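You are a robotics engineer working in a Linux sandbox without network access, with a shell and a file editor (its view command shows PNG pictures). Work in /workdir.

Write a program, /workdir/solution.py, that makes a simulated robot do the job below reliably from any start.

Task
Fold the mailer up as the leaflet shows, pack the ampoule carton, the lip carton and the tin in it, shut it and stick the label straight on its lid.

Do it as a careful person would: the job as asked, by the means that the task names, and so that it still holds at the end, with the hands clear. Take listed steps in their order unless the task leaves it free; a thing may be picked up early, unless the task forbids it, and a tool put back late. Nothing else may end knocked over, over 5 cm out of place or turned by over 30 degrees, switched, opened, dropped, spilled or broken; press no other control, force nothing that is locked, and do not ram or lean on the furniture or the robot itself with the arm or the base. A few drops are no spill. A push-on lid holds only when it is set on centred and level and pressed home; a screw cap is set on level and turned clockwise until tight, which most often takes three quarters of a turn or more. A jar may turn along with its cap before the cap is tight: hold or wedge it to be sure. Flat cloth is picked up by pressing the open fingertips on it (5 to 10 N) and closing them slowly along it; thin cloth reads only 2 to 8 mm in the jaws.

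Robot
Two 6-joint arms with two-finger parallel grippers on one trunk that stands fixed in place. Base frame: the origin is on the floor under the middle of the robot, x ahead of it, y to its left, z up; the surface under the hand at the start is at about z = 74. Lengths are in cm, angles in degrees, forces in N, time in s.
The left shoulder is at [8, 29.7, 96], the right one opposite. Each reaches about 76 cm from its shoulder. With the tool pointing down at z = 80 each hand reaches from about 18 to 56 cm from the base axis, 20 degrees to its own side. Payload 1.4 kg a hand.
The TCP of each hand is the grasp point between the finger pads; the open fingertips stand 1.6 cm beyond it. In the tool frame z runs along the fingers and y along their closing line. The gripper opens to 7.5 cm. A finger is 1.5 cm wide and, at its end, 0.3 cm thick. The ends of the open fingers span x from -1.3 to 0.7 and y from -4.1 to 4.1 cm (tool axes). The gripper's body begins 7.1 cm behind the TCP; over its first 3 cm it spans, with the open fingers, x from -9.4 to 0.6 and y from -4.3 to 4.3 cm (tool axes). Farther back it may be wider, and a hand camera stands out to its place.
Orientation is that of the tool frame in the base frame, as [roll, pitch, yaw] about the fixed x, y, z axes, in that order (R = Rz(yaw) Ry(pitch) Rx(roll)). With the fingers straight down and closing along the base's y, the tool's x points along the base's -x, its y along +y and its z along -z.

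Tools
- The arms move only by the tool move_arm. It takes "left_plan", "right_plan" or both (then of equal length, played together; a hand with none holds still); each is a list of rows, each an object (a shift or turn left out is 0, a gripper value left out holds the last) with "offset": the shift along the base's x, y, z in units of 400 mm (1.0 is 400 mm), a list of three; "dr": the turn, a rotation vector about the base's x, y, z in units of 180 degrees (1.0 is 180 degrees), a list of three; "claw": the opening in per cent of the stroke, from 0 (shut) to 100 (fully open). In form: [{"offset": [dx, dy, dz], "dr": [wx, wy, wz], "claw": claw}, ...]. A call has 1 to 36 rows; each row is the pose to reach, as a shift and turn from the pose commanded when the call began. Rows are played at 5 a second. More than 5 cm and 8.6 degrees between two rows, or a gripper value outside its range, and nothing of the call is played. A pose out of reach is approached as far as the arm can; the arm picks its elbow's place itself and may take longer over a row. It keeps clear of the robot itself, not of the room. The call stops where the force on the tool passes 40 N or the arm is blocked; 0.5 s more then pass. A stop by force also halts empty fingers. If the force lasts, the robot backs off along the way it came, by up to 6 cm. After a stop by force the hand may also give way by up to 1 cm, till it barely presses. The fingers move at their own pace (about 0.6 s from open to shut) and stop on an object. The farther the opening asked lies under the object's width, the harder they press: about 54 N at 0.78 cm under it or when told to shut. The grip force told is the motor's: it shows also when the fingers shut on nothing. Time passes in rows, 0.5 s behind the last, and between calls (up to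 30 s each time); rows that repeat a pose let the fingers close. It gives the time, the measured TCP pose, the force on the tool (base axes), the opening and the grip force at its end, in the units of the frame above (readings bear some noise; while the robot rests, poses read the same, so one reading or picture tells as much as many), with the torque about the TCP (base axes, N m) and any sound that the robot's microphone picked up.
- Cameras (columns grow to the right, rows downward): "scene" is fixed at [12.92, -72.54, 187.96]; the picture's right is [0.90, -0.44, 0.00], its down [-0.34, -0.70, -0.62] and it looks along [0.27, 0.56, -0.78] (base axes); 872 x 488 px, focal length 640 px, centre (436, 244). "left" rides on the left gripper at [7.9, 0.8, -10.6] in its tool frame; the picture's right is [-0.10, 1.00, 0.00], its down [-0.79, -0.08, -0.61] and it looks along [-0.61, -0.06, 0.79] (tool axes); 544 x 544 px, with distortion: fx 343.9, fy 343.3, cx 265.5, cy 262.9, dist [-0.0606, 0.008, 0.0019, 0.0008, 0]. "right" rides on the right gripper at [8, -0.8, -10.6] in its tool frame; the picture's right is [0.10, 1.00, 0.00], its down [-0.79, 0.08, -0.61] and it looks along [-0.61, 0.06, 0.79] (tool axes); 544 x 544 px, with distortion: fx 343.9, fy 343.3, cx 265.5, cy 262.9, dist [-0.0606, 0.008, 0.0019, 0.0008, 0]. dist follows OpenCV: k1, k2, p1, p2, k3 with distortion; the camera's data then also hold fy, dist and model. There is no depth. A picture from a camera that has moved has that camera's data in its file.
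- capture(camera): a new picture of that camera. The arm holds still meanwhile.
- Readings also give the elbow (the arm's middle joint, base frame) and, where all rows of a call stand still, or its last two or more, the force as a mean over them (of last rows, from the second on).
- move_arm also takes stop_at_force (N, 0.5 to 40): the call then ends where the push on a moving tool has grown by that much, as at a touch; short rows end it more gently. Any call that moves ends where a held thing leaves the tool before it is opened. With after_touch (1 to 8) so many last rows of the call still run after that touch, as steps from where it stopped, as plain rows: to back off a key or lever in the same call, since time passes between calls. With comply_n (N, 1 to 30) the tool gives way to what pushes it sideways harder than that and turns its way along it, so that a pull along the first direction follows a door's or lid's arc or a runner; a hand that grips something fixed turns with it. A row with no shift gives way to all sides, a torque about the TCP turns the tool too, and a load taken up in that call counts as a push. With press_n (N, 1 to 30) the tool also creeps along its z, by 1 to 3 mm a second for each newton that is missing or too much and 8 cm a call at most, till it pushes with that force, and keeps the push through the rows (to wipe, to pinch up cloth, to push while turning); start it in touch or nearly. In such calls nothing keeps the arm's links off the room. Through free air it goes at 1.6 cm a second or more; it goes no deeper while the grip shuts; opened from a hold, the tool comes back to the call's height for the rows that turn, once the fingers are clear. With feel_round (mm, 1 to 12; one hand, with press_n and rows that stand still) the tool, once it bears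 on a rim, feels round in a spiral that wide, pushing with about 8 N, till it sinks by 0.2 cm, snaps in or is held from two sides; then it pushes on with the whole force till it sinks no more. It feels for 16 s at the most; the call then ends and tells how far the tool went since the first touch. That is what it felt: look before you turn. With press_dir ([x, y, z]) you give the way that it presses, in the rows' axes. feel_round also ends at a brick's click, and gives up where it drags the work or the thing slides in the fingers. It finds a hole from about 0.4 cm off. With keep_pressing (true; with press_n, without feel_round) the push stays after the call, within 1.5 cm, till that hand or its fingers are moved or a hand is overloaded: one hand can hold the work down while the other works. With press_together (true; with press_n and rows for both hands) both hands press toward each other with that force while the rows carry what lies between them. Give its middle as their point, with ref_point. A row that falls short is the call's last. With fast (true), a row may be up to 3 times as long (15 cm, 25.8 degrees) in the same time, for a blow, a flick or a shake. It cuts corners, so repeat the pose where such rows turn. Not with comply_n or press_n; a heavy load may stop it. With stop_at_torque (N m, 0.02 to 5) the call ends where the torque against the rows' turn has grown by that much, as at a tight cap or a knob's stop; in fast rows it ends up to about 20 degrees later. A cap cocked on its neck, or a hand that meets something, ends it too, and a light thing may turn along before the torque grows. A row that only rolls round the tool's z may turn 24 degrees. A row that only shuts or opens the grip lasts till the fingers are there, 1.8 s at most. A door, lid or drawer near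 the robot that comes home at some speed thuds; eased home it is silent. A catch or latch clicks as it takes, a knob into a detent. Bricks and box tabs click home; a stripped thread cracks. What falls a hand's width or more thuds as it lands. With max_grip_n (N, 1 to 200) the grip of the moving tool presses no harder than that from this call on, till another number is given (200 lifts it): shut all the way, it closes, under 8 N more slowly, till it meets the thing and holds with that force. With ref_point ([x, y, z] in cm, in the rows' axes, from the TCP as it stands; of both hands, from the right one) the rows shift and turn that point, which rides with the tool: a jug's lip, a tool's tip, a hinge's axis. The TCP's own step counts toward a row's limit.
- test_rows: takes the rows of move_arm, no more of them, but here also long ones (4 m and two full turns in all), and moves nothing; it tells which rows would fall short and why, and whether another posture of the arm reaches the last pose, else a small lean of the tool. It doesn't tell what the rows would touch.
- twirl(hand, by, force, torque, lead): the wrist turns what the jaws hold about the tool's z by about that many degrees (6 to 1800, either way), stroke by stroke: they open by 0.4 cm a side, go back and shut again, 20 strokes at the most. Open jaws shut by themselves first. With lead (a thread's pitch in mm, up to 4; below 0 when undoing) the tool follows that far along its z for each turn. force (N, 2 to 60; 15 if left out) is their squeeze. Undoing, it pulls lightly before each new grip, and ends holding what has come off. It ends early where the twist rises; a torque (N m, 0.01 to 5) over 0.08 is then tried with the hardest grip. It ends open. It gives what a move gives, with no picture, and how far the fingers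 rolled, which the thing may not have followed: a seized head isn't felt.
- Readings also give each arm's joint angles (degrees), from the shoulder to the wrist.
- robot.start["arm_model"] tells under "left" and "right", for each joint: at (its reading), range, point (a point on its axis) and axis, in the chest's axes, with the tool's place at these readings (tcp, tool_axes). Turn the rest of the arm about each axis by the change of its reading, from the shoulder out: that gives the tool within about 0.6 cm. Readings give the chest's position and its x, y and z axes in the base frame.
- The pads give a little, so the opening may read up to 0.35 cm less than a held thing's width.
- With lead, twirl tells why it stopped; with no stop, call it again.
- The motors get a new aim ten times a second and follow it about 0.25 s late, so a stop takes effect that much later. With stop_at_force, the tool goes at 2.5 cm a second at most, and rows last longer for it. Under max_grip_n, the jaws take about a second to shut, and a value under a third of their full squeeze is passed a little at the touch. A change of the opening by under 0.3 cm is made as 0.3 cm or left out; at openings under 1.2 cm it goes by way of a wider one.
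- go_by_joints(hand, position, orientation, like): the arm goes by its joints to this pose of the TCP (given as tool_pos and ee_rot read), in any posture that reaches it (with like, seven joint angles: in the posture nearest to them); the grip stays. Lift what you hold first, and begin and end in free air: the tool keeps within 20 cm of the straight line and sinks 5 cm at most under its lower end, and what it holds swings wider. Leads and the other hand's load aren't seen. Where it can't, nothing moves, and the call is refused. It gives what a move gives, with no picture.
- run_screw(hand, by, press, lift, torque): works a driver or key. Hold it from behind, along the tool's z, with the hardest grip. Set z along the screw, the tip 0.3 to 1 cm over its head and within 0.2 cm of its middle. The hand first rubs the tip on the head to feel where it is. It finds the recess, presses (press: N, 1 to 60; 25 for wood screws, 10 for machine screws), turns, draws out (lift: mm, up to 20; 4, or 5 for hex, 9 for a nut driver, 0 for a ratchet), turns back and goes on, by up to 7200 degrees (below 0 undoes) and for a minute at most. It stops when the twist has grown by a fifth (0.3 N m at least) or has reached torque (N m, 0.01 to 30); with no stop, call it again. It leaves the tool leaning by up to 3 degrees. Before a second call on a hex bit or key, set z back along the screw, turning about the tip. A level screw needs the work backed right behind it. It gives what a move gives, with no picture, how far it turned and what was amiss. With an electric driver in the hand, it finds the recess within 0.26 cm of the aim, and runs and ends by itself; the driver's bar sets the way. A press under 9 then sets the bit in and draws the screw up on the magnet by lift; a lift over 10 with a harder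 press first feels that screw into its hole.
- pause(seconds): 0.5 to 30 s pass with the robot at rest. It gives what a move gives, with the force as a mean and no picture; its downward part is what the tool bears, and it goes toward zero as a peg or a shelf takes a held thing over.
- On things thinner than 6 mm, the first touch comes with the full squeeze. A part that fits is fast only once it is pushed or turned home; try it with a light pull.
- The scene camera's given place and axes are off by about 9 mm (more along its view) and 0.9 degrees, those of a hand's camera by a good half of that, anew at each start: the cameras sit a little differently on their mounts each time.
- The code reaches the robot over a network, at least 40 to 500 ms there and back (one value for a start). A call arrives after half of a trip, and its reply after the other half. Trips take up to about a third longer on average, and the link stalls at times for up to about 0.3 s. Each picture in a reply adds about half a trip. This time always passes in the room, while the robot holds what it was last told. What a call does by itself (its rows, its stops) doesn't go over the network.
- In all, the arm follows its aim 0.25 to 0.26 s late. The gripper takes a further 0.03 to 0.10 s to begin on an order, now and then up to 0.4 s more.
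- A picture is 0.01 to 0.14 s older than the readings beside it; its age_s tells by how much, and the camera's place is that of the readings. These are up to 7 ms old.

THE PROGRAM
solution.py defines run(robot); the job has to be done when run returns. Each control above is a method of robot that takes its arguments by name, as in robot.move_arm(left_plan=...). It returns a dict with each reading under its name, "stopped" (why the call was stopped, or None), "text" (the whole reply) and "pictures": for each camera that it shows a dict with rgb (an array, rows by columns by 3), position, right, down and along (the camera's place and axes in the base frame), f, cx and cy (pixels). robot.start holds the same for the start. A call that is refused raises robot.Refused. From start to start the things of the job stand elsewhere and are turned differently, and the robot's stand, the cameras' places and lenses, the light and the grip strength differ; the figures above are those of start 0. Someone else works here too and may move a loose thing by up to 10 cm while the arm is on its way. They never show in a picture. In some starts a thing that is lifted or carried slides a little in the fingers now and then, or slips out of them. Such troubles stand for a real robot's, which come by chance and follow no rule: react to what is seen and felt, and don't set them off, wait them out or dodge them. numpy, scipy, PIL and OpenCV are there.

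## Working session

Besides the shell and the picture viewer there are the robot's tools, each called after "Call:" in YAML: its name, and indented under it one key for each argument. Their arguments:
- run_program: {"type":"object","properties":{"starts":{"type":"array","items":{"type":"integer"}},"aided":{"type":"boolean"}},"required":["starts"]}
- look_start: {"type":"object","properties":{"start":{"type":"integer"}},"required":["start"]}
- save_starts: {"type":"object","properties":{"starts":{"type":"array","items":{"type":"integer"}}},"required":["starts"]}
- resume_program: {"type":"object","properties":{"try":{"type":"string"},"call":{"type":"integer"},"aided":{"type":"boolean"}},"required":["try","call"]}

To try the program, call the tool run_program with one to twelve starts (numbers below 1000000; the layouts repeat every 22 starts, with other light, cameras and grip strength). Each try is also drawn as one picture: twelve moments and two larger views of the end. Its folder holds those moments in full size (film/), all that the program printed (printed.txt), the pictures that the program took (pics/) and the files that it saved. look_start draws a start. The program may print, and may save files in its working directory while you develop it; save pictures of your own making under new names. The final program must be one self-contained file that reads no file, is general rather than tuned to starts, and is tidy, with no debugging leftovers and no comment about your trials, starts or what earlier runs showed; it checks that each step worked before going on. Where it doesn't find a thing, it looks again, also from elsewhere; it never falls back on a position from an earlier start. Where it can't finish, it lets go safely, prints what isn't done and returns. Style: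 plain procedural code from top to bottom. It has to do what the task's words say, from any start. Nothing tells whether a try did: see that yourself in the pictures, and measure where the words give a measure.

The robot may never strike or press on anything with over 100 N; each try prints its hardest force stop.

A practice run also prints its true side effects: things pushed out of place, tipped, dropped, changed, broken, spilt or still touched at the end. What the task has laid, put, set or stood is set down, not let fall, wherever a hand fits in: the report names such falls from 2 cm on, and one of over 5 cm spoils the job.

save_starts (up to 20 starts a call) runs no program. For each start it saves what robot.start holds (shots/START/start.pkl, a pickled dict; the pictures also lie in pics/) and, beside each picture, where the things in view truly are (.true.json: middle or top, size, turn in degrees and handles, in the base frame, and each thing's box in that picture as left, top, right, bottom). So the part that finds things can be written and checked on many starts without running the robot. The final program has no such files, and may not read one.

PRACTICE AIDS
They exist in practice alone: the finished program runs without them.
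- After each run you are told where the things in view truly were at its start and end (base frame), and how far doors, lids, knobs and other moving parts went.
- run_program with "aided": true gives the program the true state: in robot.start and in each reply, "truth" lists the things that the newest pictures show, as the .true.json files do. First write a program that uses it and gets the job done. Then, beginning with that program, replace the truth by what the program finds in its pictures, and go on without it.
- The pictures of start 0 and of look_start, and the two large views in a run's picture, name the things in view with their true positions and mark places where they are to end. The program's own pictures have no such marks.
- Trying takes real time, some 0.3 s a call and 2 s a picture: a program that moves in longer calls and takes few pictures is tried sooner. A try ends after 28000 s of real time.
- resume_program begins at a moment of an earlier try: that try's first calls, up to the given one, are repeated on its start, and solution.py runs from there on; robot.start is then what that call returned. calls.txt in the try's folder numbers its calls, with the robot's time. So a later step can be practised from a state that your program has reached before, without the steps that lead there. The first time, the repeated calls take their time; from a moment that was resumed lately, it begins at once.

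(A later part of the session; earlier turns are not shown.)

```bash
cd /workdir && cat dev/aid.py | cut -c1-220; cat dev/all.py; cat dev/lg; cat dev/pic.py
```

```text
# ================================================================ development aids
import builtins, pickle, json, base64, sys, time
np.set_printoptions(precision=2, suppress=True, linewidth=200)
T = {}; QS = []
DRY = __name__ == '__main__'
def log(*a):
    if DRY: builtins.print(*a)
    else:
        with open('log.txt', 'a') as f: builtins.print(*a, file=f)
def note(r):
    for t in r.get('truth') or []: T[t['name']] = t
def short(n): return ''.join(w[0] if w not in ('wing', 'top') else w[0].upper() for w in n.split())
def angles(r):
    d = {t['name'].replace('mailer ', ''): t for t in r.get('truth') or []}
    m = d.get('mailer')
    return (f"{m['centre'][0]},{m['centre'][1]},{m['yaw']:.0f} t{m.get('tilt')} " if m else '') + ' '.join(short(n) + ':%.0f' % t['now'] for n, t in sorted(d.items()) if 'now' in t and abs(t['now']) > 1.5)
class Spy:
    def __init__(self, robot): self.r = robot; self.start = robot.start; self.n = 0; self.Refused = robot.Refused; self.looks = []
    def move_arm(self, **kw):
        r = self.r.move_arm(**kw); self.n += 1; note(r)
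        extra = [l for l in r['text'].split('\n') if l and not l.startswith(('left_', 'right_', 'left joints allow', 'right joints allow', 'time_s', 'chest', 'truth', 'stops so'))]
        if extra or r['stopped']: log('   TEXT', (r['stopped'] or '')[:170], [e[:150] for e in extra if not e.startswith('stopped')], r['left_ft_force'], r['right_ft_force'])
        return r
    def capture(self, camera):
        r = self.r.capture(camera=camera); self.n += 1; note(r)
        if VERBOSE: log(f'#{self.n + BASE} cap {camera[0]}', angles(r))
        self.looks.append(dict(call=self.n + BASE, camera=camera, truth=dict(T), fresh=[t['name'] for t in r.get('truth') or []], state=state(('room', 'clutter')), reply={k: v for k, v in S.reply.items() if k not in ('pi
        if not DRY: pickle.dump(self.looks, open('looks.pkl', 'wb'))
        return r
    def __getattr__(self, k): return getattr(self.r, k)
def state(skip=()): return pickle.loads(pickle.dumps({k: (v if k not in ('aim', 'sent') else {h: tuple(w) for h, w in v.items()}) for k, v in vars(S).items() if k not in ('robot', 'reply', 'views', 'held', *skip)} | {'he
def checkpoint(name):
    log(f'== {name} t={S.reply["time_s"]}')
    if not DRY: pickle.dump((S.robot.n + BASE, state(), T), open(f'cp_{name}.pkl', 'wb'))
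def why(arm, cloud, other):
    c = arm.centres[:arm.real]; d, i = cloud.query(c); d = d - arm.radii; r, b = np.unravel_index(d.argmin(), d.shape)
    loc = (cloud.data[i[r, b]] - placed(S.mailer, np.zeros(3))) @ about(Z, S.mailer[2])
    out = 'cloud %.1f ball %d row %d/%d at %s' % (d.min(), b, r, arm.real, loc.round(0))
    out += ' table %.1f' % (c[..., 2] - TABLE - arm.radii)[:, :len(ARM_BALLS)].min()
    out += ' beam %.1f' % (np.hypot(np.maximum(arm.centres[:, 5:, 0] - BEAM[0], 0), np.maximum(arm.centres[:, 5:, 2] - BEAM[1], 0)) - arm.radii[5:]).min()
    if other is not None: out += ' arm %.1f' % min((length(arm.centres[:, :, None] - o[None, None]) - arm.radii[:, None] - other.radii).min() for o in other.centres)
    return out
_move, _choose = move, choose
def move(plans, *a, **k):
    ok = _move(plans, *a, **k)
    f = sys._getframe(1); names = []
    while f and len(names) < 2:
        if f.f_code.co_name not in ('stroke', 'grip', 'together'): names.append(f'{f.f_code.co_name}:{f.f_lineno}')
        f = f.f_back
    if VERBOSE and not DRY and (VERBOSE > 1 or not names[0].startswith(('travel', 'let_go')) or not ok):
        B = about(Z, S.mailer[2])
        for h, w in list(plans.items())[:1 if names[0].startswith(('lead_round', 'pinch_fold')) else 2]:
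            f1 = lambda v: ' '.join('%.1f' % x for x in v)
            log(f'#{S.robot.n + BASE} {names[0].split(":")[0]} {h[0]} tip {f1(tip_on_mailer(h))} err {f1((as_true(h, reading(h)).p - w[-1].p) @ B * (OUTWARD[h], 1, 1))} F {" ".join("%.0f" % x for x in np.array(S.reply[h 
    return ok
def choose(hand, make, cloud, other, **choices):
    t = time.time(); c = _choose(hand, make, cloud, other, **choices); ways = make(**c); arm = swept(hand, ways)
    cost = trouble(hand, ways, cloud, other)
    if cost > 3 or (DRY and '-v' in sys.argv):
        log('  choose', sys._getframe(1).f_code.co_name, hand[0], {k: (v if np.ndim(v) < 2 else [i for i, x in enumerate(choices[k]) if x is v][0]) for k, v in c.items()},
            'cost %.1f margin %.0f q3 %.0f strain %.0f room %.1f (%.1fs)' % (cost, limit_margin(arm.q), arm.q[:, 2].min(), arm.strain, room_for(arm, cloud, other).min(), time.time() - t), why(arm, cloud, other) if room_f
    return c
_stroke = stroke
def stroke(hand, ways, *a, **k):
    if sys._getframe(1).f_code.co_name == 'travel':
        arm = swept(hand, [S.aim[hand]._replace(push=np.zeros(3)), *ways]); room = room_for(arm, obstacles(), standing(OTHER[hand])).min()
        if room < 1: log('  TRAVEL', hand, sys._getframe(2).f_code.co_name, 'room %.1f margin %.0f' % (room, limit_margin(arm.q)), why(arm, obstacles(), standing(OTHER[hand])))
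    return _stroke(hand, ways, *a, **k)
def pose_of(t): return np.array([t['centre'][0], t['centre'][1], t['yaw']])
def true_folds(): return {**({'front wall': 0} if DRY else {}), **{n[7:].replace('lid wing', 'wing'): t['now'] for n, t in T.items() if 'now' in t and n.startswith('mailer ')}}
_learn = learn
def learn(fit):
    ok = _learn(fit); tf = true_folds(); st = dict(zip(NAMES[1:], fit.state[9:]))
    line = '   fit %s %s sh %.2f st %.2f n%d cam %.1f %.1f' % (fit.view.hand[0], 'ok' if ok else 'BAD', fit.share, fit.stray, len(fit.view.edges), length(fit.state[:3]), length(fit.state[3:6]))
    line += ' M %.1f %.1f %.0f' % tuple(fit.state[6:9])
    if 'mailer' in T: d = fit.state[6:9] - pose_of(T['mailer']); line += ' (d %.1f %.1f %.1f)' % (d[0], d[1], wrap(d[2]))
    line += ''.join(' %s:%.0f%s' % (short(n), st[n], '/%.0f' % tf[n] if n in tf else '') for n in st if n in fit.guessed or abs(st[n] - tf.get(n, st[n])) > 12)
    if VERBOSE or not ok: log(line)
    return ok
_sighting, _find_label, _in_hand, _plan_taking, _plan_laying, _taking = sighting, find_label, label_in_hand, plan_taking, plan_laying, label_taking_ways
def sighting(views, name):
    r = _sighting(views, name); t = T.get(name)
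    log('   sight', name, len(views), r, (pose_of(t), t['centre'][2]) if t else '', 'in %.1f' % inside_by(name, r[0]) if r else ''); return r
def find_label(views):
    r = _find_label(views); log('   label', r, S.places.get('label'), pose_of(T['label']) if 'label' in T else ''); return r
def label_in_hand(view, hold):
    r = _in_hand(view, hold); log('   in hand', hold, r and np.array(r), T.get('label')); return r
def plan_taking(*a):
    r = _plan_taking(*a); hand = r[0]; ways = taking_ways(hand, *a, *r[1:])
    log('  plan', a[0], r, 'take %.1f' % trouble(hand, ways, obstacles(without=['clutter']), None), 'lay', np.array(_plan_laying(hand, a[0], r[1]))); return r
class Dry:
    Refused = RuntimeError
    def __init__(self, start):
        self.start = pickle.load(open(f'/workdir/shots/{start}/start.pkl', 'rb')); self.time = 0; self.pics = 0
        self.start['truth'] = sum((json.load(open(f'/workdir/shots/{start}/pics/000_{c}.true.json'))['things'] for c in ('scene', 'left', 'right')), [])
        self.s = {k: v for k, v in self.start.items() if k != 'truth'}; self.s['text'] = ''
    def move_arm(self, **kw):
        for h in HANDS:
            for r in kw.get(h + '_plan', [])[-1:]:
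                self.s[h + '_tool_pos'] = np.array(self.s[h + '_tool_pos']) + 40 * np.array(r['offset'])
                self.s[h + '_ee_rot'] = Rotation.from_matrix(turned(180 * np.array(r['dr'])) @ Rotation.from_euler('xyz', self.s[h + '_ee_rot'], degrees=True).as_matrix()).as_euler('xyz', degrees=True)
                self.s[h + '_finger_gap'] = r['claw'] * 0.075; n = len(kw[h + '_plan'])
        self.s['time_s'] = round(self.s['time_s'] + 0.8 + 0.2 * n, 1)
        return dict(self.s)
    def capture(self, camera): return dict(self.s)
def begin(robot):
    global BASE
    _set_up(robot); S.robot = Spy(robot); note(robot.start); S.done = []
    if RESUME:
        BASE, st, t = pickle.loads(base64.b64decode(RESUME[min(RESUME, key=lambda t: abs(t - robot.start['time_s']))])); T.update(t)
        for k, v in st.items(): setattr(S, k, v if k not in ('aim', 'sent') else {h: Way(*w) for h, w in v.items()})
        S.held = {h: Hold(*w) if len(w) == 4 else w for h, w in S.held.items()}; S.views = []
        if not DRY: note(robot.start)
        else:
            for h, w in S.sent.items(): robot.s.update({h + '_tool_pos': w.p - FINGERTIP * w.R[:, 2], h + '_ee_rot': Rotation.from_matrix(w.R).as_euler('xyz', degrees=True)})
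_set_up, set_up = set_up, begin
def print(*a):
    log('PRINT', *a)
    if not DRY: builtins.print(*a)
    else:
        if 'straight in its' in a[0]: return
        import traceback; traceback.print_exc(limit=-6) if sys.exc_info()[0] else None; raise SystemExit
def tracked(f):
    def g(*a, **k):
        name = '_'.join([f.__name__] + [x for x in a if isinstance(x, str)]).replace(' ', '_')
        if DRY and ('-v' in sys.argv or 'slide' in name or 'front_ear_right' in name): log('>', name, S.mailer, a if 'slide' in name else '')
        if not DRY and sys._getframe(1).f_code.co_name.endswith('_next'): checkpoint('%03d_%s' % (S.robot.n + BASE, name))
        if name == STOP: raise Stop
        return f(*a, **k)
    return g
class Stop(Exception): pass
STOP = None
for n in 'fold_front_wall fold_front_ear lift_side_flap fold_back_ear build_left_wall build_right_wall slide_box take_good lay_good fold_lid_flaps shut_lid take_label lay_label press_label lay_straight'.split(): globals(
if DRY:
    def look(hand, guesses=None, spread=None):
        S.robot.looks.append(0); S.folds.update({n: a[0 if n in LID_PARTS else -1] for n, a in (guesses or {}).items()}); return SimpleNamespace(colours={'white': 0}) if S.label_laid else 'look'
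    def picture(hand): S.robot.looks.append(0)
    def find_mailer(views, unsure=()): return True
    def tip_on_mailer(hand): return (S.aim[hand].p - placed(S.mailer, np.zeros(3))) @ about(Z, S.mailer[2]) * (OUTWARD[hand], 1, 1)
    def true_up(hand): pass
    def pinch(hand, name, force=200): grip(hand, 0, force)
    _seat = seating_way
    def seating_way(hand, gap, down=0):
        S.clicks += down > 20; return _seat(hand, gap, down)
    def sighting(views, name): return (np.array([*placed(S.mailer, (0, STACK_V, 0))[:2], S.mailer[2]]), 1) if views == ['look'] else (pose_of(T[name]) + (0, 0, 90 * (name[0] == 'a')), TRAY_FLOOR)
    def find_label(views): return True
    def label_in_hand(view, hold): return hold
    def patches(*a): return []
    _grip, _pf = grip, pinch_fold
    def grip(hand, gap, force=200, wait=0):
        _grip(hand, gap, force, wait)
        if force == 22: S.reply[hand + '_finger_gap'] = 5
    def pinch_fold(hand, ways, pressed=0):
        _pf(hand, ways, pressed); S.reply[hand + '_finger_gap'] = 0.5
    def survey():
        look_from(LOOKOUTS); S.views = []
        if hasattr(S, 'room'): return
        S.mailer = pose_of(T['mailer']); S.mailer[2] = wrap(S.mailer[2] + 90) - 90; L = S.places['label'] = pose_of(T['label']); S.places['feeder'] = np.r_[placed(L, (0, 4.3, 0))[:2], L[2]]; S.edge = L[0] - 24
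        tray = pose_of(T['goods tray']) if 'goods tray' in T else np.array([T['tin']['centre'][0] + 2.5, T['tin']['centre'][1], T['tin']['yaw']])
        cl = np.zeros(TABLE_CELLS.shape[:2], np.uint8)
        for pose, size in ((tray, (13.5, 30.5)), (S.places['feeder'], (12.5, 15)), (np.array([S.edge + 70, S.mailer[1], -90]), (36, 38))):
            cl |= (abs((TABLE_CELLS - placed(pose, np.zeros(3))) @ about(Z, pose[2]))[..., :2] < np.array(size) / 2).all(-1)
        S.clutter = TABLE_CELLS[cl > 0]; S.room = cv2.distanceTransform(1 - cl, cv2.DIST_L2, 5) - cv2.distanceTransform(cl, cv2.DIST_L2, 5) - 0.5 + cl
BASE, VERBOSE, RESUME = 0, 1, None
_run = run
def run(robot):
    global STAGES
    if RESUME:
        _begin = globals()['set_up']
        def resumed(robot):
            _begin(robot)
            STAGES[0] = (*STAGES[0][:2], False, 8)
        globals()['set_up'] = resumed
    STAGES = [(*s[:3], min(s[3], FAILS)) for s in STAGES]
    try: _run(robot); log('END', S.reply['time_s'], angles(S.reply), {k: (T[k]['centre'], T[k]['yaw']) for k in (*GOODS, 'label') if k in T})
    except Stop: log('STOPPED')
FAILS = 3
#!/bin/bash
# lg [run-number-or-dir] [grep pattern]
cd /workdir; if [ -z "$1" ] || [ "$1" = - ]; then d=$(ls -d runs/* | tail -1); else d=$(ls -d runs/$1* | tail -1); fi; echo $d; grep -E "${2:-.}" $d/log.txt | cut -c1-200; cat $d/printed.txt | tail -8
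#!/usr/bin/env python3
"""pic.py run call call ... -> v/a.png"""
import sys,glob,pickle
from PIL import Image, ImageDraw
d=sorted(glob.glob('/workdir/runs/'+sys.argv[1]))[-1]
L=pickle.load(open(d+'/looks.pkl','rb'))
fs=sorted(glob.glob(d+'/pics/*.png'))
fs=[f for f in fs if not f.split('/')[-1].startswith('000_')][-len(L):]
want=[int(a) for a in sys.argv[2:]]
sel=[(l['call'],f) for l,f in zip(L,fs) if l['call'] in want]
n=min(len(sel),3) if len(sel)!=4 else 2
o=Image.new('RGB',(544*n,544*((len(sel)+n-1)//n)))
for i,(c,f) in enumerate(sel):
    im=Image.open(f).convert('RGB'); ImageDraw.Draw(im).text((4,4),str(c)+' '+f.split('/')[-1],fill=(255,255,0)); o.paste(im,(544*(i%n),544*(i//n)))
o.save('/workdir/v/a.png'); print(len(L),len(fs),[c for c,f in sel])
```

Call:
resume_program:
  try: "073_start3"
  call: 313
  aided: true

```text
start 3: the program ran to its end; ended at 660 s after 93 calls; force stops 0; side effects: none; picture: runs/074_start3/film.png
truly, at the start (base frame, cm): mailer middle [33.4, -3.6, 74.1], turned -97.0 degrees; ampoule carton middle [31.8, 30.9, 75.2], turned 92.0 degrees; mailer inside top [33.8, -3.7, 74.3], turned -97.0 degrees; lip carton middle [49.8, 31.0, 75.2], turned 92.0 degrees; tin middle [42.5, 31.0, 75.2], turned 90.0 degrees; label middle [41.6, -39.6, 81.5], turned -84.0 degrees; mailer front wall middle [24.5, -2.5, 74.1], turned to 0.0 degrees (shut 90.0, open 0.0); mailer right front ear middle [23.0, -14.9, 74.1], turned to -0.0 degrees (shut 90.0, open 0.0); mailer right outer wall middle [31.7, -17.3, 74.1], turned to -0.0 degrees (shut 90.0, open 0.0); mailer right wall top middle [31.2, -21.0, 74.1], turned to 0.0 degrees (shut 90.0, open 0.0); mailer back wall middle [42.4, -4.8, 74.1], turned to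 -0.0 degrees (shut 90.0, open 0.0); mailer left front ear middle [26.2, 9.9, 74.1], turned to -0.0 degrees (shut 90.0, open 0.0); mailer right back ear middle [40.7, -17.2, 74.1], turned to 0.0 degrees (shut 90.0, open 0.0); mailer right inner wall middle [30.7, -24.6, 74.1], turned to 0.0 degrees (shut 90.0, open 0.0); mailer left outer wall middle [35.2, 10.0, 74.1], turned to -0.0 degrees (shut 90.0, open 0.0); goods tray middle [39.3, 30.9, 74.6], turned 90.0 degrees
truly, at the end (base frame, cm): mailer middle [38.2, -0.1, 74.1], turned -90.0 degrees; label middle [41.6, -39.6, 81.5], turned -84.0 degrees; mailer lid middle [38.3, -0.1, 80.7], turned to 91.5 degrees (shut 90.0, open 0.0); mailer right wall top middle [38.3, -10.1, 81.0], turned to 89.7 degrees (shut 90.0, open 0.0); mailer left wall top middle [38.2, 9.9, 81.0], turned to 87.0 degrees (shut 90.0, open 0.0); mailer front wall middle [32.5, -0.1, 77.5], turned to 89.4 degrees (shut 90.0, open 0.0); mailer tuck flap middle [32.8, -0.1, 77.4], turned to 88.1 degrees (shut 90.0, open 0.0); mailer right outer wall middle [38.3, -10.4, 77.6], turned to 89.6 degrees (shut 90.0, open 0.0); mailer right inner wall middle [38.3, -9.7, 77.6], turned to 89.7 degrees (shut 90.0, open 0.0); mailer left inner wall middle [38.2, 9.6, 77.6], turned to 92.4 degrees (shut 90.0, open 0.0); mailer left outer wall middle [38.2, 10.3, 77.6], turned to 89.6 degrees (shut 90.0, open 0.0); mailer back wall middle [43.8, 0.0, 77.6], turned to 90.9 degrees (shut 90.0, open 0.0); label feeder middle [45.9, -39.2, 77.7], turned -84.0 degrees; goods tray middle [39.2, 31.0, 74.6], turned 90.0 degrees; gift box leaflet middle [78.2, -5.7, 87.3], turned -100.0 degrees
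truly, parts that move: mailer front wall turns from 90 (shut) to 0 (open) degrees: 0 at the start, 0 to 161.3 on the way, 89.4 at the end; mailer right front ear turns from 90 (shut) to 0 (open) degrees: -0 at the start, -77.7 to 172 on the way, 89.5 at the end; mailer right outer wall turns from 90 (shut) to 0 (open) degrees: -0 at the start, -0 to 90.4 on the way, 89.6 at the end; mailer right wall top turns from 90 (shut) to 0 (open) degrees: 0 at the start, -0.1 to 90.5 on the way, 89.7 at the end; mailer back wall turns from 90 (shut) to 0 (open) degrees: -0 at the start, -0.1 to 91.1 on the way, 90.9 at the end; mailer left front ear turns from 90 (shut) to 0 (open) degrees: -0 at the start, -77.7 to 172 on the way, 89.5 at the end; mailer right back ear turns from 90 (shut) to 0 (open) degrees: 0 at the start, 0 to 172 on the way, 89.5 at the end; mailer right inner wall turns from 90 (shut) to 0 (open) degrees: 0 at the start, 0 to 109.9 on the way, 89.7 at the end
```

```bash
cd /workdir && dev/lg 074 | cut -c1-190
```

```text
runs/074_start3
== 313_fold_lid_flaps t=540.7
#315 true_up l tip 16.1 6.0 15.6 err -0.2 0.2 0.1 F -3 -4 0 g4.59 | 38.4,0.1,-90 t0
#317 cap l 38.4,0.1,-90 t0
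   fit l ok sh 0.74 st 0.02 n582 cam 0.1 0.2 M 38.5 -0.1 -89 (d 0.1 -0.2 1.2)
#318 hold_lid l tip 7.5 6.0 11.9 err -0.1 0.1 0.4 F 2 3 4 g4.59 | 38.4,0.0,-90 t0
#319 pinch l tip 7.5 6.0 11.9 err -0.1 0.0 0.3 F 2 -1 4 g0.22 | 38.7,-0.1,-90 t0 llW:3
#320 hold_lid l tip 7.5 5.9 12.0 err -0.1 0.0 0.4 F 1 6 -1 g0.22 | 38.7,-0.1,-90 t0 llW:2
#322 cap r 38.7,-0.1,-89 t0 llW:2
   fit r ok sh 0.79 st 0.01 n233 cam 0.0 0.0 M 38.6 0.5 -90 (d -0.1 0.6 -0.6)
#323 pinch_fold r tip 0.8 10.2 22.1 err -0.2 -0.0 -0.2 F 1 -2 2 g2.8 | 38.7,-0.1,-89 t0 llW:2
#324 lead_round r tip 0.9 6.9 23.1 err -0.1 0.5 0.1 F -0 8 3 g1.6 | 38.7,-0.1,-89 t0 llW:2 tf:3
#325 lead_round r tip 0.9 6.5 23.1 err -0.1 0.6 0.2 F -0 7 2 g1.89 | 38.7,-0.1,-90 t0 llW:2 l:2 tf:7
#326 lead_round r tip 0.9 6.2 23.1 err -0.1 0.7 0.3 F -0 8 2 g2.58 | 38.7,-0.1,-90 t0 llW:2 l:2 tf:10
#327 lead_round r tip 1.0 5.8 23.0 err -0.0 0.5 0.3 F -1 7 1 g2.94 | 38.8,-0.1,-91 t0 llW:2 l:3 tf:12
#328 lead_round r tip 1.0 5.9 22.9 err 0.0 0.8 0.6 F 2 4 1 g3.52 | 38.8,-0.1,-91 t0 llW:2 l:4 tf:13
#329 lead_round r tip 1.0 5.6 22.8 err 0.0 0.7 0.7 F -0 12 4 g3.87 | 38.9,-0.1,-91 t0 llW:3 l:4 tf:16
#330 lead_round r tip 1.0 4.9 22.4 err 0.0 0.2 0.5 F 1 4 1 g4.14 | 38.9,-0.1,-91 t0 llW:3 l:4 tf:26
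#331 lead_round r tip 1.0 4.3 21.6 err 0.0 -0.2 0.2 F -1 8 6 g4.7 | 38.9,-0.1,-92 t0 llW:3 l:4 tf:42
#332 lead_round r tip 1.0 3.5 20.2 err 0.0 -0.7 -0.4 F -2 6 3 g5.39 | 38.9,-0.1,-92 t0 llW:3 l:4 tf:64
#333 lead_round r tip 1.4 2.8 18.4 err 0.4 -1.0 -0.5 F -0 3 3 g5.98 | 38.8,-0.2,-91 t0 llW:3 l:3 tf:86
#334 lead_round r tip 1.6 2.9 15.8 err 0.6 -0.9 -1.3 F 1 -2 4 g5.98 | 38.8,-0.2,-91 t0 llW:3 l:3 tf:111
#335 lead_round r tip 1.5 3.6 14.8 err 0.5 -0.5 -0.7 F -0 -2 4 g5.55 | 38.8,-0.2,-90 t0 llW:2 l:3 tf:125
#336 pinch_fold r tip 0.9 3.6 18.0 err -0.1 -0.2 0.5 F -0 1 1 g6.11 | 38.9,-0.2,-90 t0 llW:2 l:2 tf:95
#337 fold_lid_flaps r tip 6.2 4.6 25.4 err 0.1 0.0 -0.2 F -0 -0 -2 g4.61 | 38.8,-0.2,-90 t0 llW:2 l:2 tf:64
#338 cap r 38.8,-0.2,-90 t0 llW:2 l:2 tf:64
   fit r ok sh 0.63 st 0.02 n333 cam 0.0 0.1 M 38.7 0.0 -90 (d -0.1 0.2 -0.1) tf:64/64
#340 cap r 38.8,-0.2,-90 t0 llW:2 l:2 tf:64
   fit r ok sh 0.67 st 0.02 n499 cam 0.1 0.2 M 38.5 0.0 -89 (d -0.3 0.2 0.6)
#341 pinch_fold r tip 12.2 9.5 11.4 err -0.3 -0.2 -0.1 F 3 7 -1 g2.75 | 38.8,-0.2,-90 t0 llW:2 l:2 tf:64
#342 lead_round r tip 13.3 6.8 11.6 err 0.1 0.3 0.1 F 1 5 -0 g1.55 | 38.8,-0.2,-90 t0 llW:2 l:2 rlW:7
#343 lead_round r tip 13.1 6.2 11.6 err -0.0 0.2 0.1 F 2 7 -1 g1.55 | 38.7,-0.2,-90 t0 llW:2 l:2 rlW:11
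#344 lead_round r tip 13.0 5.8 11.6 err 0.1 0.1 0.1 F 2 5 -1 g2.24 | 38.7,-0.2,-91 t0 llW:2 l:2 rlW:16
#345 lead_round r tip 12.9 5.6 11.6 err 0.3 0.3 0.1 F 5 7 -2 g3.02 | 38.6,-0.2,-91 t0 llW:3 l:2 rlW:22
#346 lead_round r tip 12.3 5.0 11.5 err 0.0 -0.1 -0.0 F 3 5 -1 g3.41 | 38.5,-0.2,-91 t0 llW:3 l:2 rlW:36
#347 lead_round r tip 11.4 4.4 11.5 err -0.1 -0.3 -0.1 F 4 5 -1 g4.1 | 38.5,-0.2,-91 t0 llW:3 rlW:57
#348 lead_round r tip 10.6 4.5 11.5 err 0.0 -0.1 -0.0 F 4 6 -1 g4.59 | 38.5,-0.2,-91 t0 llW:3 rlW:72
#349 lead_round r tip 9.8 4.4 11.6 err 0.0 -0.0 0.0 F 3 5 -1 g4.59 | 38.5,-0.2,-91 t0 llW:3 rlW:85
#350 lead_round r tip 9.1 4.3 11.6 err 0.0 -0.2 0.0 F 3 4 -1 g4.61 | 38.5,-0.2,-90 t0 llW:2 rlW:99
#351 lead_round r tip 8.1 4.3 11.7 err -0.2 -0.3 0.2 F 3 2 -1 g4.61 | 38.6,-0.3,-90 t0 llW:2 rlW:114
#352 lead_round r tip 7.0 4.8 11.8 err -0.3 0.0 0.3 F 1 -8 0 g4.11 | 38.6,-0.3,-90 t0 llW:2 rlW:133
#353 pinch_fold r tip 6.8 4.6 11.6 err 0.1 0.0 0.1 F 2 6 -1 g2.72 | 38.8,-0.2,-89 t0 rlW:139
#354 pinch_fold r tip 7.1 5.6 11.6 err -0.4 -0.1 0.0 F -1 -1 1 g0.53 | 38.6,-0.2,-89 t0 llW:2 rlW:172
#355 fold_lid_flaps l tip 7.6 5.8 11.9 err 0.0 0.0 0.3 F -0 -0 1 g3.52 | 38.7,-0.2,-90 t0 rlW:172
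#356 fold_lid_flaps l tip 16.3 5.6 15.4 err 0.0 -0.0 -0.0 F -2 -5 1 g3.52 | 38.7,-0.2,-90 t0 rlW:172 tf:64
#358 cap l 38.7,-0.2,-90 t0 rlW:172 tf:64
   fit l ok sh 0.71 st 0.01 n332 cam 0.1 0.2 M 38.7 -0.7 -89 (d 0.0 -0.5 1.3)
#359 pinch_fold l tip 12.4 9.6 11.4 err -0.1 -0.1 -0.2 F 2 6 -0 g2.83 | 38.7,-0.2,-90 t0 rlW:172 tf:64
#360 lead_round l tip 13.1 7.1 11.7 err -0.1 0.6 0.1 F 0 6 -1 g1.58 | 38.7,-0.3,-90 t0 llW:10 rlW:172 tf:64
#361 lead_round l tip 13.0 6.3 11.7 err -0.1 0.0 0.1 F 0 6 -1 g1.58 | 38.8,-0.3,-90 t0 llW:15 rlW:172 tf:64
#362 lead_round l tip 12.9 6.0 11.7 err -0.1 0.3 0.1 F 1 6 -1 g2.06 | 38.7,-0.4,-89 t0 llW:16 rlW:172 tf:64
#363 lead_round l tip 12.8 5.9 11.7 err 0.1 0.6 0.2 F 4 7 -2 g2.75 | 38.6,-0.4,-89 t0 llW:20 rlW:172 tf:64
#364 lead_round l tip 12.7 5.7 11.7 err 0.1 0.5 0.2 F 4 7 -2 g3.04 | 38.6,-0.4,-88 t0 llW:24 rlW:172 tf:64
#365 lead_round l tip 12.3 5.0 11.7 err -0.0 0.0 0.1 F 2 2 -2 g3.42 | 38.5,-0.5,-88 t0 llW:38 rlW:172
#366 lead_round l tip 11.3 4.5 11.6 err -0.2 -0.2 0.1 F 4 5 -1 g4.11 | 38.5,-0.5,-88 t0 llW:59 rlW:172
#367 lead_round l tip 10.7 4.6 11.5 err 0.1 0.2 -0.0 F 4 5 -3 g4.51 | 38.5,-0.5,-88 t0 llW:71 rlW:172
#368 lead_round l tip 9.8 4.2 11.4 err -0.0 -0.2 -0.1 F 3 5 -1 g4.8 | 38.6,-0.4,-88 t0 llW:87 rlW:172
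#369 lead_round l tip 9.0 4.2 11.4 err 0.2 -0.2 -0.1 F 3 4 -2 g4.82 | 38.7,-0.4,-89 t0 llW:100 rlW:172
#370 lead_round l tip 8.1 4.2 11.6 err 0.0 -0.3 0.0 F 2 -4 0 g4.42 | 38.7,-0.3,-90 t0 llW:113 rlW:172
#371 lead_round l tip 7.1 4.6 11.5 err -0.2 -0.0 -0.0 F 3 -5 1 g4.13 | 38.8,-0.3,-90 t0 llW:129 rlW:172
#372 pinch_fold l tip 6.9 4.9 11.4 err 0.2 0.3 -0.2 F 3 2 2 g2.46 | 38.8,-0.3,-91 t0 llW:142 rlW:172
#373 pinch_fold l tip 7.3 5.4 11.3 err -0.1 -0.2 -0.3 F -1 -2 0 g0.53 | 38.5,-0.3,-89 t0 llW:172 rlW:172
#374 fold_lid_flaps l tip 16.3 4.3 14.5 err 0.0 -0.1 0.1 F -3 -2 -1 g4.67 | 38.7,-0.2,-90 t0 llW:93 rlW:172 tf:64
#375 cap l 38.7,-0.2,-90 t0 llW:93 rlW:172 tf:64
   fit l ok sh 0.72 st 0.00 n363 cam 0.1 0.1 M 39.0 -0.2 -89 (d 0.3 -0.0 0.9) lW:90/93
== 375_shut_lid t=622.6
#377 cap l 38.7,-0.2,-91 t0 fw:90 llW:93 rlW:172 tf:64
   fit l ok sh 0.83 st 0.00 n245 cam 0.0 0.0 M 38.8 -0.5 -90 (d 0.1 -0.3 0.5)
#378 shut_lid l tip 1.9 4.5 22.3 err -0.1 0.1 -0.5 F -3 6 2 g4.38 | 38.7,-0.2,-91 t0 fw:90 llW:93 rlW:172 tf:64
#379 shut_lid l tip 1.9 4.4 19.7 err -0.1 -0.1 -0.0 F -4 8 2 g4.38 | 38.7,-0.2,-91 t0 fw:90 llW:93 rlW:172 tf:66
#380 shut_lid l tip 2.0 4.1 17.9 err -0.0 -0.4 -0.3 F -0 2 5 g4.38 | 38.7,-0.2,-91 t0 llW:93 rlW:172 tf:91
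#381 shut_lid l tip 2.3 3.5 15.7 err 0.3 -0.6 -1.4 F -1 4 4 g4.1 | 38.7,-0.2,-91 t0 llW:93 rlW:172 tf:121
#382 shut_lid l tip 2.3 3.5 15.6 err 0.3 0.0 -0.4 F -2 7 6 g3.86 | 38.8,-0.2,-90 t0 llW:93 rlW:172 tf:123
#383 shut_lid r tip 6.9 4.7 11.4 err -0.0 -0.3 -0.2 F 0 4 -1 g1.98 | 38.9,-0.2,-90 t0 llW:93 l:4 rlW:144 tf:125
#384 shut_lid r tip 7.3 4.5 11.2 err -0.1 -0.4 -0.3 F 1 0 -2 g3.46 | 38.8,-0.2,-91 t0 llW:93 l:4 rlW:143 tf:125
#385 shut_lid r tip 8.1 4.2 11.5 err -0.0 -0.1 -0.0 F 0 4 -1 g4.66 | 38.8,-0.2,-91 t0 llW:93 l:4 rlW:143 tf:125
#386 shut_lid r tip 9.9 4.6 11.7 err 0.0 0.2 0.1 F -2 -3 0 g4.66 | 38.8,-0.2,-91 t0 llW:93 l:4 rlW:143 tf:125
#387 shut_lid r tip 15.7 4.4 14.2 err 0.0 -0.0 -0.2 F -4 -4 -0 g4.66 | 38.8,-0.2,-91 t0 llW:93 l:5 rlW:143 tf:125
#388 shut_lid l tip 2.4 2.5 14.9 err 0.4 -0.7 -0.8 F -0 1 4 g3.87 | 38.8,-0.2,-91 t0 llW:93 l:9 rlW:141 tf:124
#389 shut_lid l tip 2.4 1.8 14.4 err 0.4 -0.0 -0.3 F -3 7 6 g4.22 | 38.8,-0.2,-91 t0 llW:93 l:13 rlW:140 tf:123
#390 shut_lid l tip 2.3 0.8 13.7 err 0.3 0.1 -0.0 F -2 4 5 g4.4 | 38.8,-0.2,-91 t0 fw:90 llW:93 l:21 rlW:137 tf:122
#391 shut_lid l tip 2.2 -0.3 12.7 err 0.2 0.2 0.1 F -5 6 4 g4.38 | 38.8,-0.2,-91 t0 fw:90 llW:93 l:31 rlW:137 tf:122
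#392 shut_lid l tip 2.2 -1.2 11.6 err 0.2 0.1 0.1 F -4 7 2 g4.38 | 38.8,-0.2,-91 t0 fw:90 llW:93 l:41 rlW:137 tf:122
#393 shut_lid l tip 2.3 -1.7 10.7 err 0.3 0.1 0.1 F -2 5 3 g4.35 | 38.8,-0.2,-91 t0 fw:90 llW:93 l:48 rlW:137 tf:122
#394 shut_lid l tip 2.3 -2.1 9.8 err 0.3 0.1 0.1 F -3 4 3 g4.34 | 38.8,-0.2,-91 t0 fw:90 llW:93 l:55 rlW:137 tf:122
#395 shut_lid l tip 2.2 -2.7 9.3 err 0.2 0.1 0.0 F -3 4 1 g4.34 | 38.6,-0.2,-90 t0 fw:90 llW:92 l:60 rlW:136 tf:121
#396 shut_lid l tip 2.3 -3.5 8.3 err 0.3 -0.1 -0.4 F 1 2 5 g4.34 | 38.2,-0.1,-90 t0 fw:90 llW:92 l:67 rlW:130 tf:119
#397 shut_lid l tip 2.5 -4.1 8.8 err 0.5 -0.8 -1.3 F 4 -7 3 g4.26 | 38.2,-0.1,-90 t0 fw:90 llW:92 l:79 tf:99
#398 shut_lid l tip 2.5 -4.3 7.9 err 0.5 -0.7 -1.5 F -1 0 6 g4.26 | 38.2,-0.1,-90 t0 fw:89 llW:92 l:87 tf:93
#399 shut_lid l tip 2.4 -4.3 7.3 err 0.4 -0.6 -1.1 F -1 1 6 g4.26 | 38.2,-0.1,-90 t0 fw:89 llW:92 l:91 tf:88
#400 shut_lid l tip 2.4 -4.4 7.2 err 0.4 -0.6 -0.3 F -1 1 14 g4.5 | 38.2,-0.1,-90 t0 fw:89 llW:92 l:92 tf:88
#401 shut_lid l tip 2.5 -4.5 7.2 err 0.5 -0.7 -0.4 F -1 3 16 g4.5 | 38.2,-0.1,-90 t0 fw:89 llW:92 l:92 tf:88
#402 shut_lid l tip 2.4 -4.4 7.4 err 0.4 -0.5 -0.2 F -2 2 3 g4.51 | 38.2,-0.1,-90 t0 fw:89 llW:92 l:92 tf:88
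#403 shut_lid l tip 1.8 -3.9 7.6 err -0.2 -0.1 0.1 F -4 6 -2 g4.53 | 38.2,-0.1,-90 t0 fw:89 llW:92 l:92 tf:88
#404 shut_lid l tip 1.8 -4.1 9.0 err -0.2 -0.2 -0.0 F 1 -1 -4 g4.53 | 38.2,-0.1,-90 t0 fw:89 llW:92 l:92 tf:88
#405 shut_lid l tip 1.8 -4.1 15.5 err -0.2 -0.2 -0.1 F 2 -2 -4 g4.53 | 38.2,-0.1,-90 t0 fw:89 llW:92 l:92 rlW:103 tf:88
#406 cap l 38.2,-0.1,-90 t0 fw:89 llW:92 l:92 rlW:103 tf:88
   fit l ok sh 0.70 st 0.01 n382 cam 0.0 0.0 M 38.3 -0.2 -89 (d 0.1 -0.1 0.6) l:90/92
```

Call:
resume_program:
  try: "073_start10"
  call: 363
  aided: true

```text
start 10: the program ran to its end; ended at 786 s after 90 calls; force stops 1, the hardest at 40 N; side effects: none; picture: runs/075_start10/film.png
truly, at the start (base frame, cm): mailer middle [41.5, 10.0, 74.1], turned 138.0 degrees; ampoule carton middle [49.7, 43.6, 75.2], turned -85.0 degrees; mailer inside top [41.2, 9.7, 74.3], turned 138.0 degrees; lip carton middle [31.7, 42.7, 75.2], turned -85.0 degrees; tin middle [39.0, 43.0, 75.2], turned -87.0 degrees; label middle [41.8, -27.6, 81.5], turned -81.0 degrees; label feeder middle [46.1, -27.0, 77.7], turned -81.0 degrees; mailer right front ear middle [38.3, 25.0, 74.1], turned to -0.0 degrees (shut 90.0, open 0.0); mailer right inner wall middle [25.9, 24.3, 74.1], turned to 0.0 degrees (shut 90.0, open 0.0); mailer right wall top middle [28.6, 21.8, 74.1], turned to 0.0 degrees (shut 90.0, open 0.0); mailer right outer wall middle [31.3, 19.3, 74.1], turned to -0.0 degrees (shut 90.0, open 0.0); goods tray middle [42.2, 43.2, 74.6], turned -87.0 degrees; mailer right back ear middle [26.2, 11.9, 74.1], turned to 0.0 degrees (shut 90.0, open 0.0); mailer front wall middle [47.6, 16.7, 74.1], turned to 0.0 degrees (shut 90.0, open 0.0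); mailer left lid wing middle [38.0, -11.1, 74.1], turned to 0.0 degrees (shut 90.0, open 0.0); mailer tuck flap middle [23.6, -9.5, 74.1], turned to -0.0 degrees (shut 90.0, open 0.0)
truly, at the end (base frame, cm): mailer middle [35.2, 1.8, 74.1], turned -88.0 degrees; label middle [45.0, -23.0, 74.0], turned -97.0 degrees; mailer lid middle [35.2, 1.8, 80.7], turned to 91.3 degrees (shut 90.0, open 0.0); mailer left wall top middle [34.8, 11.8, 81.0], turned to 82.1 degrees (shut 90.0, open 0.0); mailer right wall top middle [35.5, -8.2, 81.0], turned to 84.7 degrees (shut 90.0, open 0.0); mailer front wall middle [29.5, 1.6, 77.5], turned to 89.3 degrees (shut 90.0, open 0.0); mailer tuck flap middle [29.8, 1.6, 77.4], turned to 88.3 degrees (shut 90.0, open 0.0); mailer right outer wall middle [35.5, -8.5, 77.6], turned to 89.6 degrees (shut 90.0, open 0.0); mailer left inner wall middle [34.8, 11.5, 77.7], turned to 97.2 degrees (shut 90.0, open 0.0); mailer right inner wall middle [35.5, -7.8, 77.7], turned to 94.6 degrees (shut 90.0, open 0.0); mailer left outer wall middle [34.8, 12.2, 77.6], turned to 89.6 degrees (shut 90.0, open 0.0); mailer back wall middle [40.7, 2.0, 77.6], turned to 91.1 degrees (shut 90.0, open 0.0); label feeder middle [53.9, -27.7, 77.7], turned -106.0 degrees; gift box leaflet middle [78.3, 0.3, 87.3], turned -80.0 degrees; goods tray middle [42.2, 43.2, 74.6], turned -87.0 degrees
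truly, parts that move: mailer right front ear turns from 90 (shut) to 0 (open) degrees: -0 at the start, -76.2 to 172 on the way, 89.5 at the end; mailer right inner wall turns from 90 (shut) to 0 (open) degrees: 0 at the start, -0.1 to 111.2 on the way, 94.6 at the end; mailer right wall top turns from 90 (shut) to 0 (open) degrees: 0 at the start, 0 to 85.1 on the way, 84.7 at the end; mailer right outer wall turns from 90 (shut) to 0 (open) degrees: -0 at the start, -0 to 90.4 on the way, 89.6 at the end; mailer right back ear turns from 90 (shut) to 0 (open) degrees: 0 at the start, 0 to 172 on the way, 89.5 at the end; mailer front wall turns from 90 (shut) to 0 (open) degrees: 0 at the start, 0 to 160.9 on the way, 89.3 at the end; mailer left lid wing turns from 90 (shut) to 0 (open) degrees: 0 at the start, 0 to 172 on the way, 92.5 at the end; mailer tuck flap turns from 90 (shut) to 0 (open) degrees: -0 at the start, -0 to 126 on the way, 88.3 at the end
```

```bash
cd /workdir && dev/lg 075 | grep -v lead_round | cut -c1-170
```

```text
runs/075_start10
== 363_fold_lid_flaps t=663.8
#366 cap l 36.2,1.7,-88 t0
   fit l ok sh 0.75 st 0.02 n393 cam 0.0 0.0 M 36.2 1.6 -88 (d 0.0 -0.1 0.0)
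#367 hold_lid l tip 7.7 5.7 11.6 err 0.1 -0.2 0.1 F -0 -5 4 g4.52 | 36.2,1.7,-88 t0
#368 pinch l tip 7.7 5.7 11.6 err 0.1 -0.2 0.0 F 2 -2 2 g0.24 | 36.1,1.6,-88 t0
#369 hold_lid l tip 7.7 5.7 11.7 err 0.1 -0.2 0.1 F -0 5 -2 g0.24 | 36.1,1.7,-88 t0
#371 cap r 36.1,1.7,-88 t0
   fit r ok sh 0.73 st 0.01 n282 cam 0.0 0.0 M 35.9 2.2 -87 (d -0.2 0.5 0.8)
#372 pinch_fold r tip 0.9 10.0 22.0 err -0.1 -0.2 -0.2 F 2 -4 0 g2.76 | 36.1,1.7,-88 t0
#384 pinch_fold r tip 0.9 3.6 18.0 err -0.1 -0.2 0.5 F 1 -2 -1 g6.16 | 36.0,1.6,-89 t0 llW:2 tf:96
#385 fold_lid_flaps r tip 6.2 4.6 25.4 err 0.1 0.1 -0.2 F -1 -1 -4 g4.64 | 36.0,1.6,-89 t0 llW:2 tf:66
#386 cap r 36.0,1.6,-89 t0 llW:2 tf:66
   fit r ok sh 0.61 st 0.04 n389 cam 0.1 0.1 M 36.2 1.5 -88 (d 0.2 -0.1 0.8) tf:65/66
  choose plan_lid_flap r {'lean': 60, 'along': 4.6} cost 3.2 margin 23 q3 83 strain 2 room 0.7 (0.1s) cloud 0.7 ball 38 row 44/50 at [23.  5.  8.] table 8.5 beam 19.1
#388 cap r 36.0,1.6,-88 t0 llW:2 tf:66
   fit r ok sh 0.69 st 0.03 n492 cam 0.0 0.1 M 36.0 1.6 -88 (d 0.0 -0.0 -0.3)
#389 pinch_fold r tip 12.4 9.6 11.8 err -0.1 -0.1 0.3 F 1 2 2 g2.8 | 36.0,1.6,-88 t0 llW:2 tf:66
#401 pinch_fold r tip 6.9 4.4 11.1 err 0.2 -0.2 -0.4 F 3 7 -1 g2.72 | 35.8,1.6,-88 t0 rlW:134
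#402 pinch_fold r tip 7.2 5.4 11.1 err -0.2 -0.3 -0.4 F -2 -5 1 g0.44 | 35.8,1.6,-89 t0 llW:2 rlW:172
#403 fold_lid_flaps l tip 7.9 5.9 11.7 err 0.2 -0.1 0.1 F 0 1 0 g3.52 | 35.7,1.6,-89 t0 rlW:172
#404 fold_lid_flaps l tip 16.6 5.7 15.2 err 0.3 -0.3 -0.2 F -4 -6 0 g3.52 | 35.7,1.6,-90 t0 rlW:172 tf:66
#406 cap l 35.7,1.6,-90 t0 rlW:172 tf:66
   fit l ok sh 0.84 st 0.02 n332 cam 0.0 0.1 M 35.7 1.5 -89 (d 0.0 -0.1 0.8)
#407 pinch_fold l tip 12.5 9.4 11.7 err 0.0 -0.2 0.2 F 3 5 -2 g2.84 | 35.8,1.6,-90 t0 rlW:172 tf:66
#419 pinch_fold l tip 6.7 4.8 12.0 err 0.0 0.3 0.5 F 2 6 1 g2.72 | 35.7,1.7,-90 t0 llW:138 rlW:172
#420 pinch_fold l tip 7.1 5.4 12.0 err -0.3 -0.1 0.5 F -2 -1 2 g0.52 | 35.5,1.7,-89 t0 llW:172 rlW:172
#421 fold_lid_flaps l tip 16.4 4.1 14.5 err 0.1 -0.2 0.1 F -3 -3 -0 g4.64 | 35.6,1.7,-90 t0 llW:93 rlW:172 tf:66
#422 cap l 35.7,1.7,-90 t0 llW:93 rlW:172 tf:66
   fit l ok sh 0.74 st 0.01 n404 cam 0.0 0.1 M 35.7 1.7 -89 (d 0.0 0.0 1.1) lW:89/93
== 422_shut_lid t=745.9
#424 cap l 35.7,1.7,-90 t0 llW:93 rlW:172 tf:66
   fit l ok sh 0.57 st 0.00 n247 cam 0.1 0.0 M 35.6 1.7 -90 (d -0.1 0.0 -0.1)
#425 shut_lid l tip 2.2 4.9 22.8 err 0.2 -0.3 -0.1 F 2 -0 -0 g4.36 | 35.7,1.7,-90 t0 llW:93 rlW:172 tf:66
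#426 shut_lid l tip 2.1 4.9 19.7 err 0.1 -0.3 -0.2 F -1 6 2 g4.36 | 35.7,1.7,-90 t0 llW:93 rlW:172 tf:66
#427 shut_lid l tip 2.2 4.6 17.9 err 0.2 -0.6 -0.5 F -1 3 4 g4.36 | 35.7,1.7,-90 t0 llW:93 rlW:172 tf:92
#428 shut_lid l tip 2.6 4.1 15.9 err 0.6 -0.6 -1.3 F -1 3 5 g4.08 | 35.7,1.7,-90 t0 llW:93 rlW:172 tf:119
#429 shut_lid l tip 2.6 4.2 15.6 err 0.6 0.1 -0.6 F -0 6 4 g3.8 | 35.7,1.7,-90 t0 llW:93 rlW:172 tf:125
#430 shut_lid r tip 7.6 5.7 11.4 err 0.0 -0.1 -0.1 F 0 4 -1 g2.0 | 35.9,1.7,-89 t0 llW:93 l:2 rlW:142 tf:124
#431 shut_lid r tip 8.1 5.6 11.5 err 0.1 -0.2 -0.1 F -1 -1 -0 g3.44 | 35.9,1.7,-89 t0 llW:93 l:2 rlW:142 tf:124
#432 shut_lid r tip 8.7 5.3 11.5 err 0.1 0.0 -0.1 F -2 4 -1 g4.64 | 35.9,1.7,-89 t0 llW:93 l:2 rlW:142 tf:124
#433 shut_lid r tip 10.5 5.2 11.4 err 0.1 -0.1 -0.1 F -1 -2 -1 g4.64 | 35.9,1.7,-89 t0 llW:93 l:2 rlW:142 tf:124
#434 shut_lid r tip 16.2 5.3 14.8 err 0.1 -0.2 -0.0 F -3 -5 -2 g4.64 | 35.9,1.7,-89 t0 llW:93 l:2 rlW:142 tf:124
#435 shut_lid l tip 2.6 3.4 15.2 err 0.6 0.0 -0.5 F -0 5 4 g3.84 | 35.9,1.7,-89 t0 llW:93 l:5 rlW:142 tf:124
#436 shut_lid l tip 2.5 2.3 14.6 err 0.5 0.4 -0.1 F -1 5 5 g4.2 | 35.9,1.7,-89 t0 llW:93 l:11 rlW:138 tf:122
#437 shut_lid l tip 2.4 1.2 13.9 err 0.4 0.4 0.2 F -1 4 5 g4.32 | 35.9,1.7,-89 t0 llW:93 l:20 rlW:134 tf:121
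#438 shut_lid l tip 2.4 0.1 13.0 err 0.4 0.4 0.4 F -4 6 6 g4.32 | 35.9,1.7,-89 t0 fw:90 llW:93 l:29 rlW:134 tf:121
#439 shut_lid l tip 2.3 -0.8 11.9 err 0.3 0.4 0.4 F -0 4 4 g4.32 | 35.9,1.7,-89 t0 fw:90 llW:93 l:39 rlW:134 tf:121
#440 shut_lid l tip 2.3 -1.4 11.0 err 0.3 0.3 0.4 F -3 4 2 g4.32 | 35.9,1.7,-89 t0 fw:90 llW:93 l:47 rlW:134 tf:120
#441 shut_lid l tip 2.2 -2.0 10.1 err 0.2 0.1 0.3 F -2 4 3 g4.32 | 35.9,1.7,-89 t0 fw:90 llW:93 l:54 rlW:131 tf:120
#442 shut_lid l tip 2.3 -2.8 9.5 err 0.3 -0.2 0.2 F -1 3 3 g4.32 | 35.4,1.8,-88 t0 fw:90 llW:92 l:59 rlW:126 tf:118
#443 shut_lid l tip 2.3 -3.5 8.4 err 0.3 -0.3 -0.3 F 1 -0 6 g4.32 | 35.2,1.8,-88 t0 fw:90 llW:92 l:68 tf:115
#444 shut_lid l tip 2.7 -4.1 9.1 err 0.7 -1.0 -1.0 F 1 -5 3 g4.52 | 35.2,1.8,-88 t0 fw:90 llW:92 l:77 tf:100
#445 shut_lid l tip 2.7 -4.2 8.2 err 0.7 -0.8 -1.2 F -1 0 5 g4.52 | 35.2,1.8,-88 t0 fw:90 llW:92 l:84 tf:95
#446 shut_lid l tip 2.6 -4.3 7.3 err 0.6 -0.8 -1.2 F -1 3 4 g4.52 | 35.2,1.8,-88 t0 fw:89 llW:92 l:91 tf:88
#447 shut_lid l tip 2.6 -4.3 7.2 err 0.6 -0.6 -0.4 F -2 2 13 g4.48 | 35.2,1.8,-88 t0 fw:89 llW:92 l:91 tf:88
#448 shut_lid l tip 2.8 -4.3 7.1 err 0.8 -0.6 -0.4 F -2 1 17 g4.48 | 35.2,1.8,-88 t0 fw:89 llW:92 l:91 tf:88
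#449 shut_lid l tip 2.6 -4.3 7.4 err 0.6 -0.6 -0.2 F 1 -1 1 g4.52 | 35.2,1.8,-88 t0 fw:89 llW:92 l:91 tf:88
#450 shut_lid l tip 2.2 -4.1 7.6 err 0.2 -0.5 0.0 F 1 -1 -2 g4.52 | 35.2,1.8,-88 t0 fw:89 llW:92 l:91 tf:88
#451 shut_lid l tip 2.0 -4.1 9.2 err 0.0 -0.4 0.1 F 0 -1 -3 g4.52 | 35.2,1.8,-88 t0 fw:89 llW:92 l:91 tf:88
#452 shut_lid l tip 2.0 -4.0 15.7 err 0.0 -0.3 0.1 F 0 1 -3 g4.52 | 35.2,1.8,-88 t0 fw:89 llW:92 l:91 tf:88
#453 cap l 35.2,1.8,-88 t0 fw:89 llW:92 l:91 tf:88
   fit l ok sh 0.69 st 0.03 n453 cam 0.0 0.0 M 35.2 1.9 -88 (d -0.0 0.1 0.2) l:92/91 rW:98/126
```

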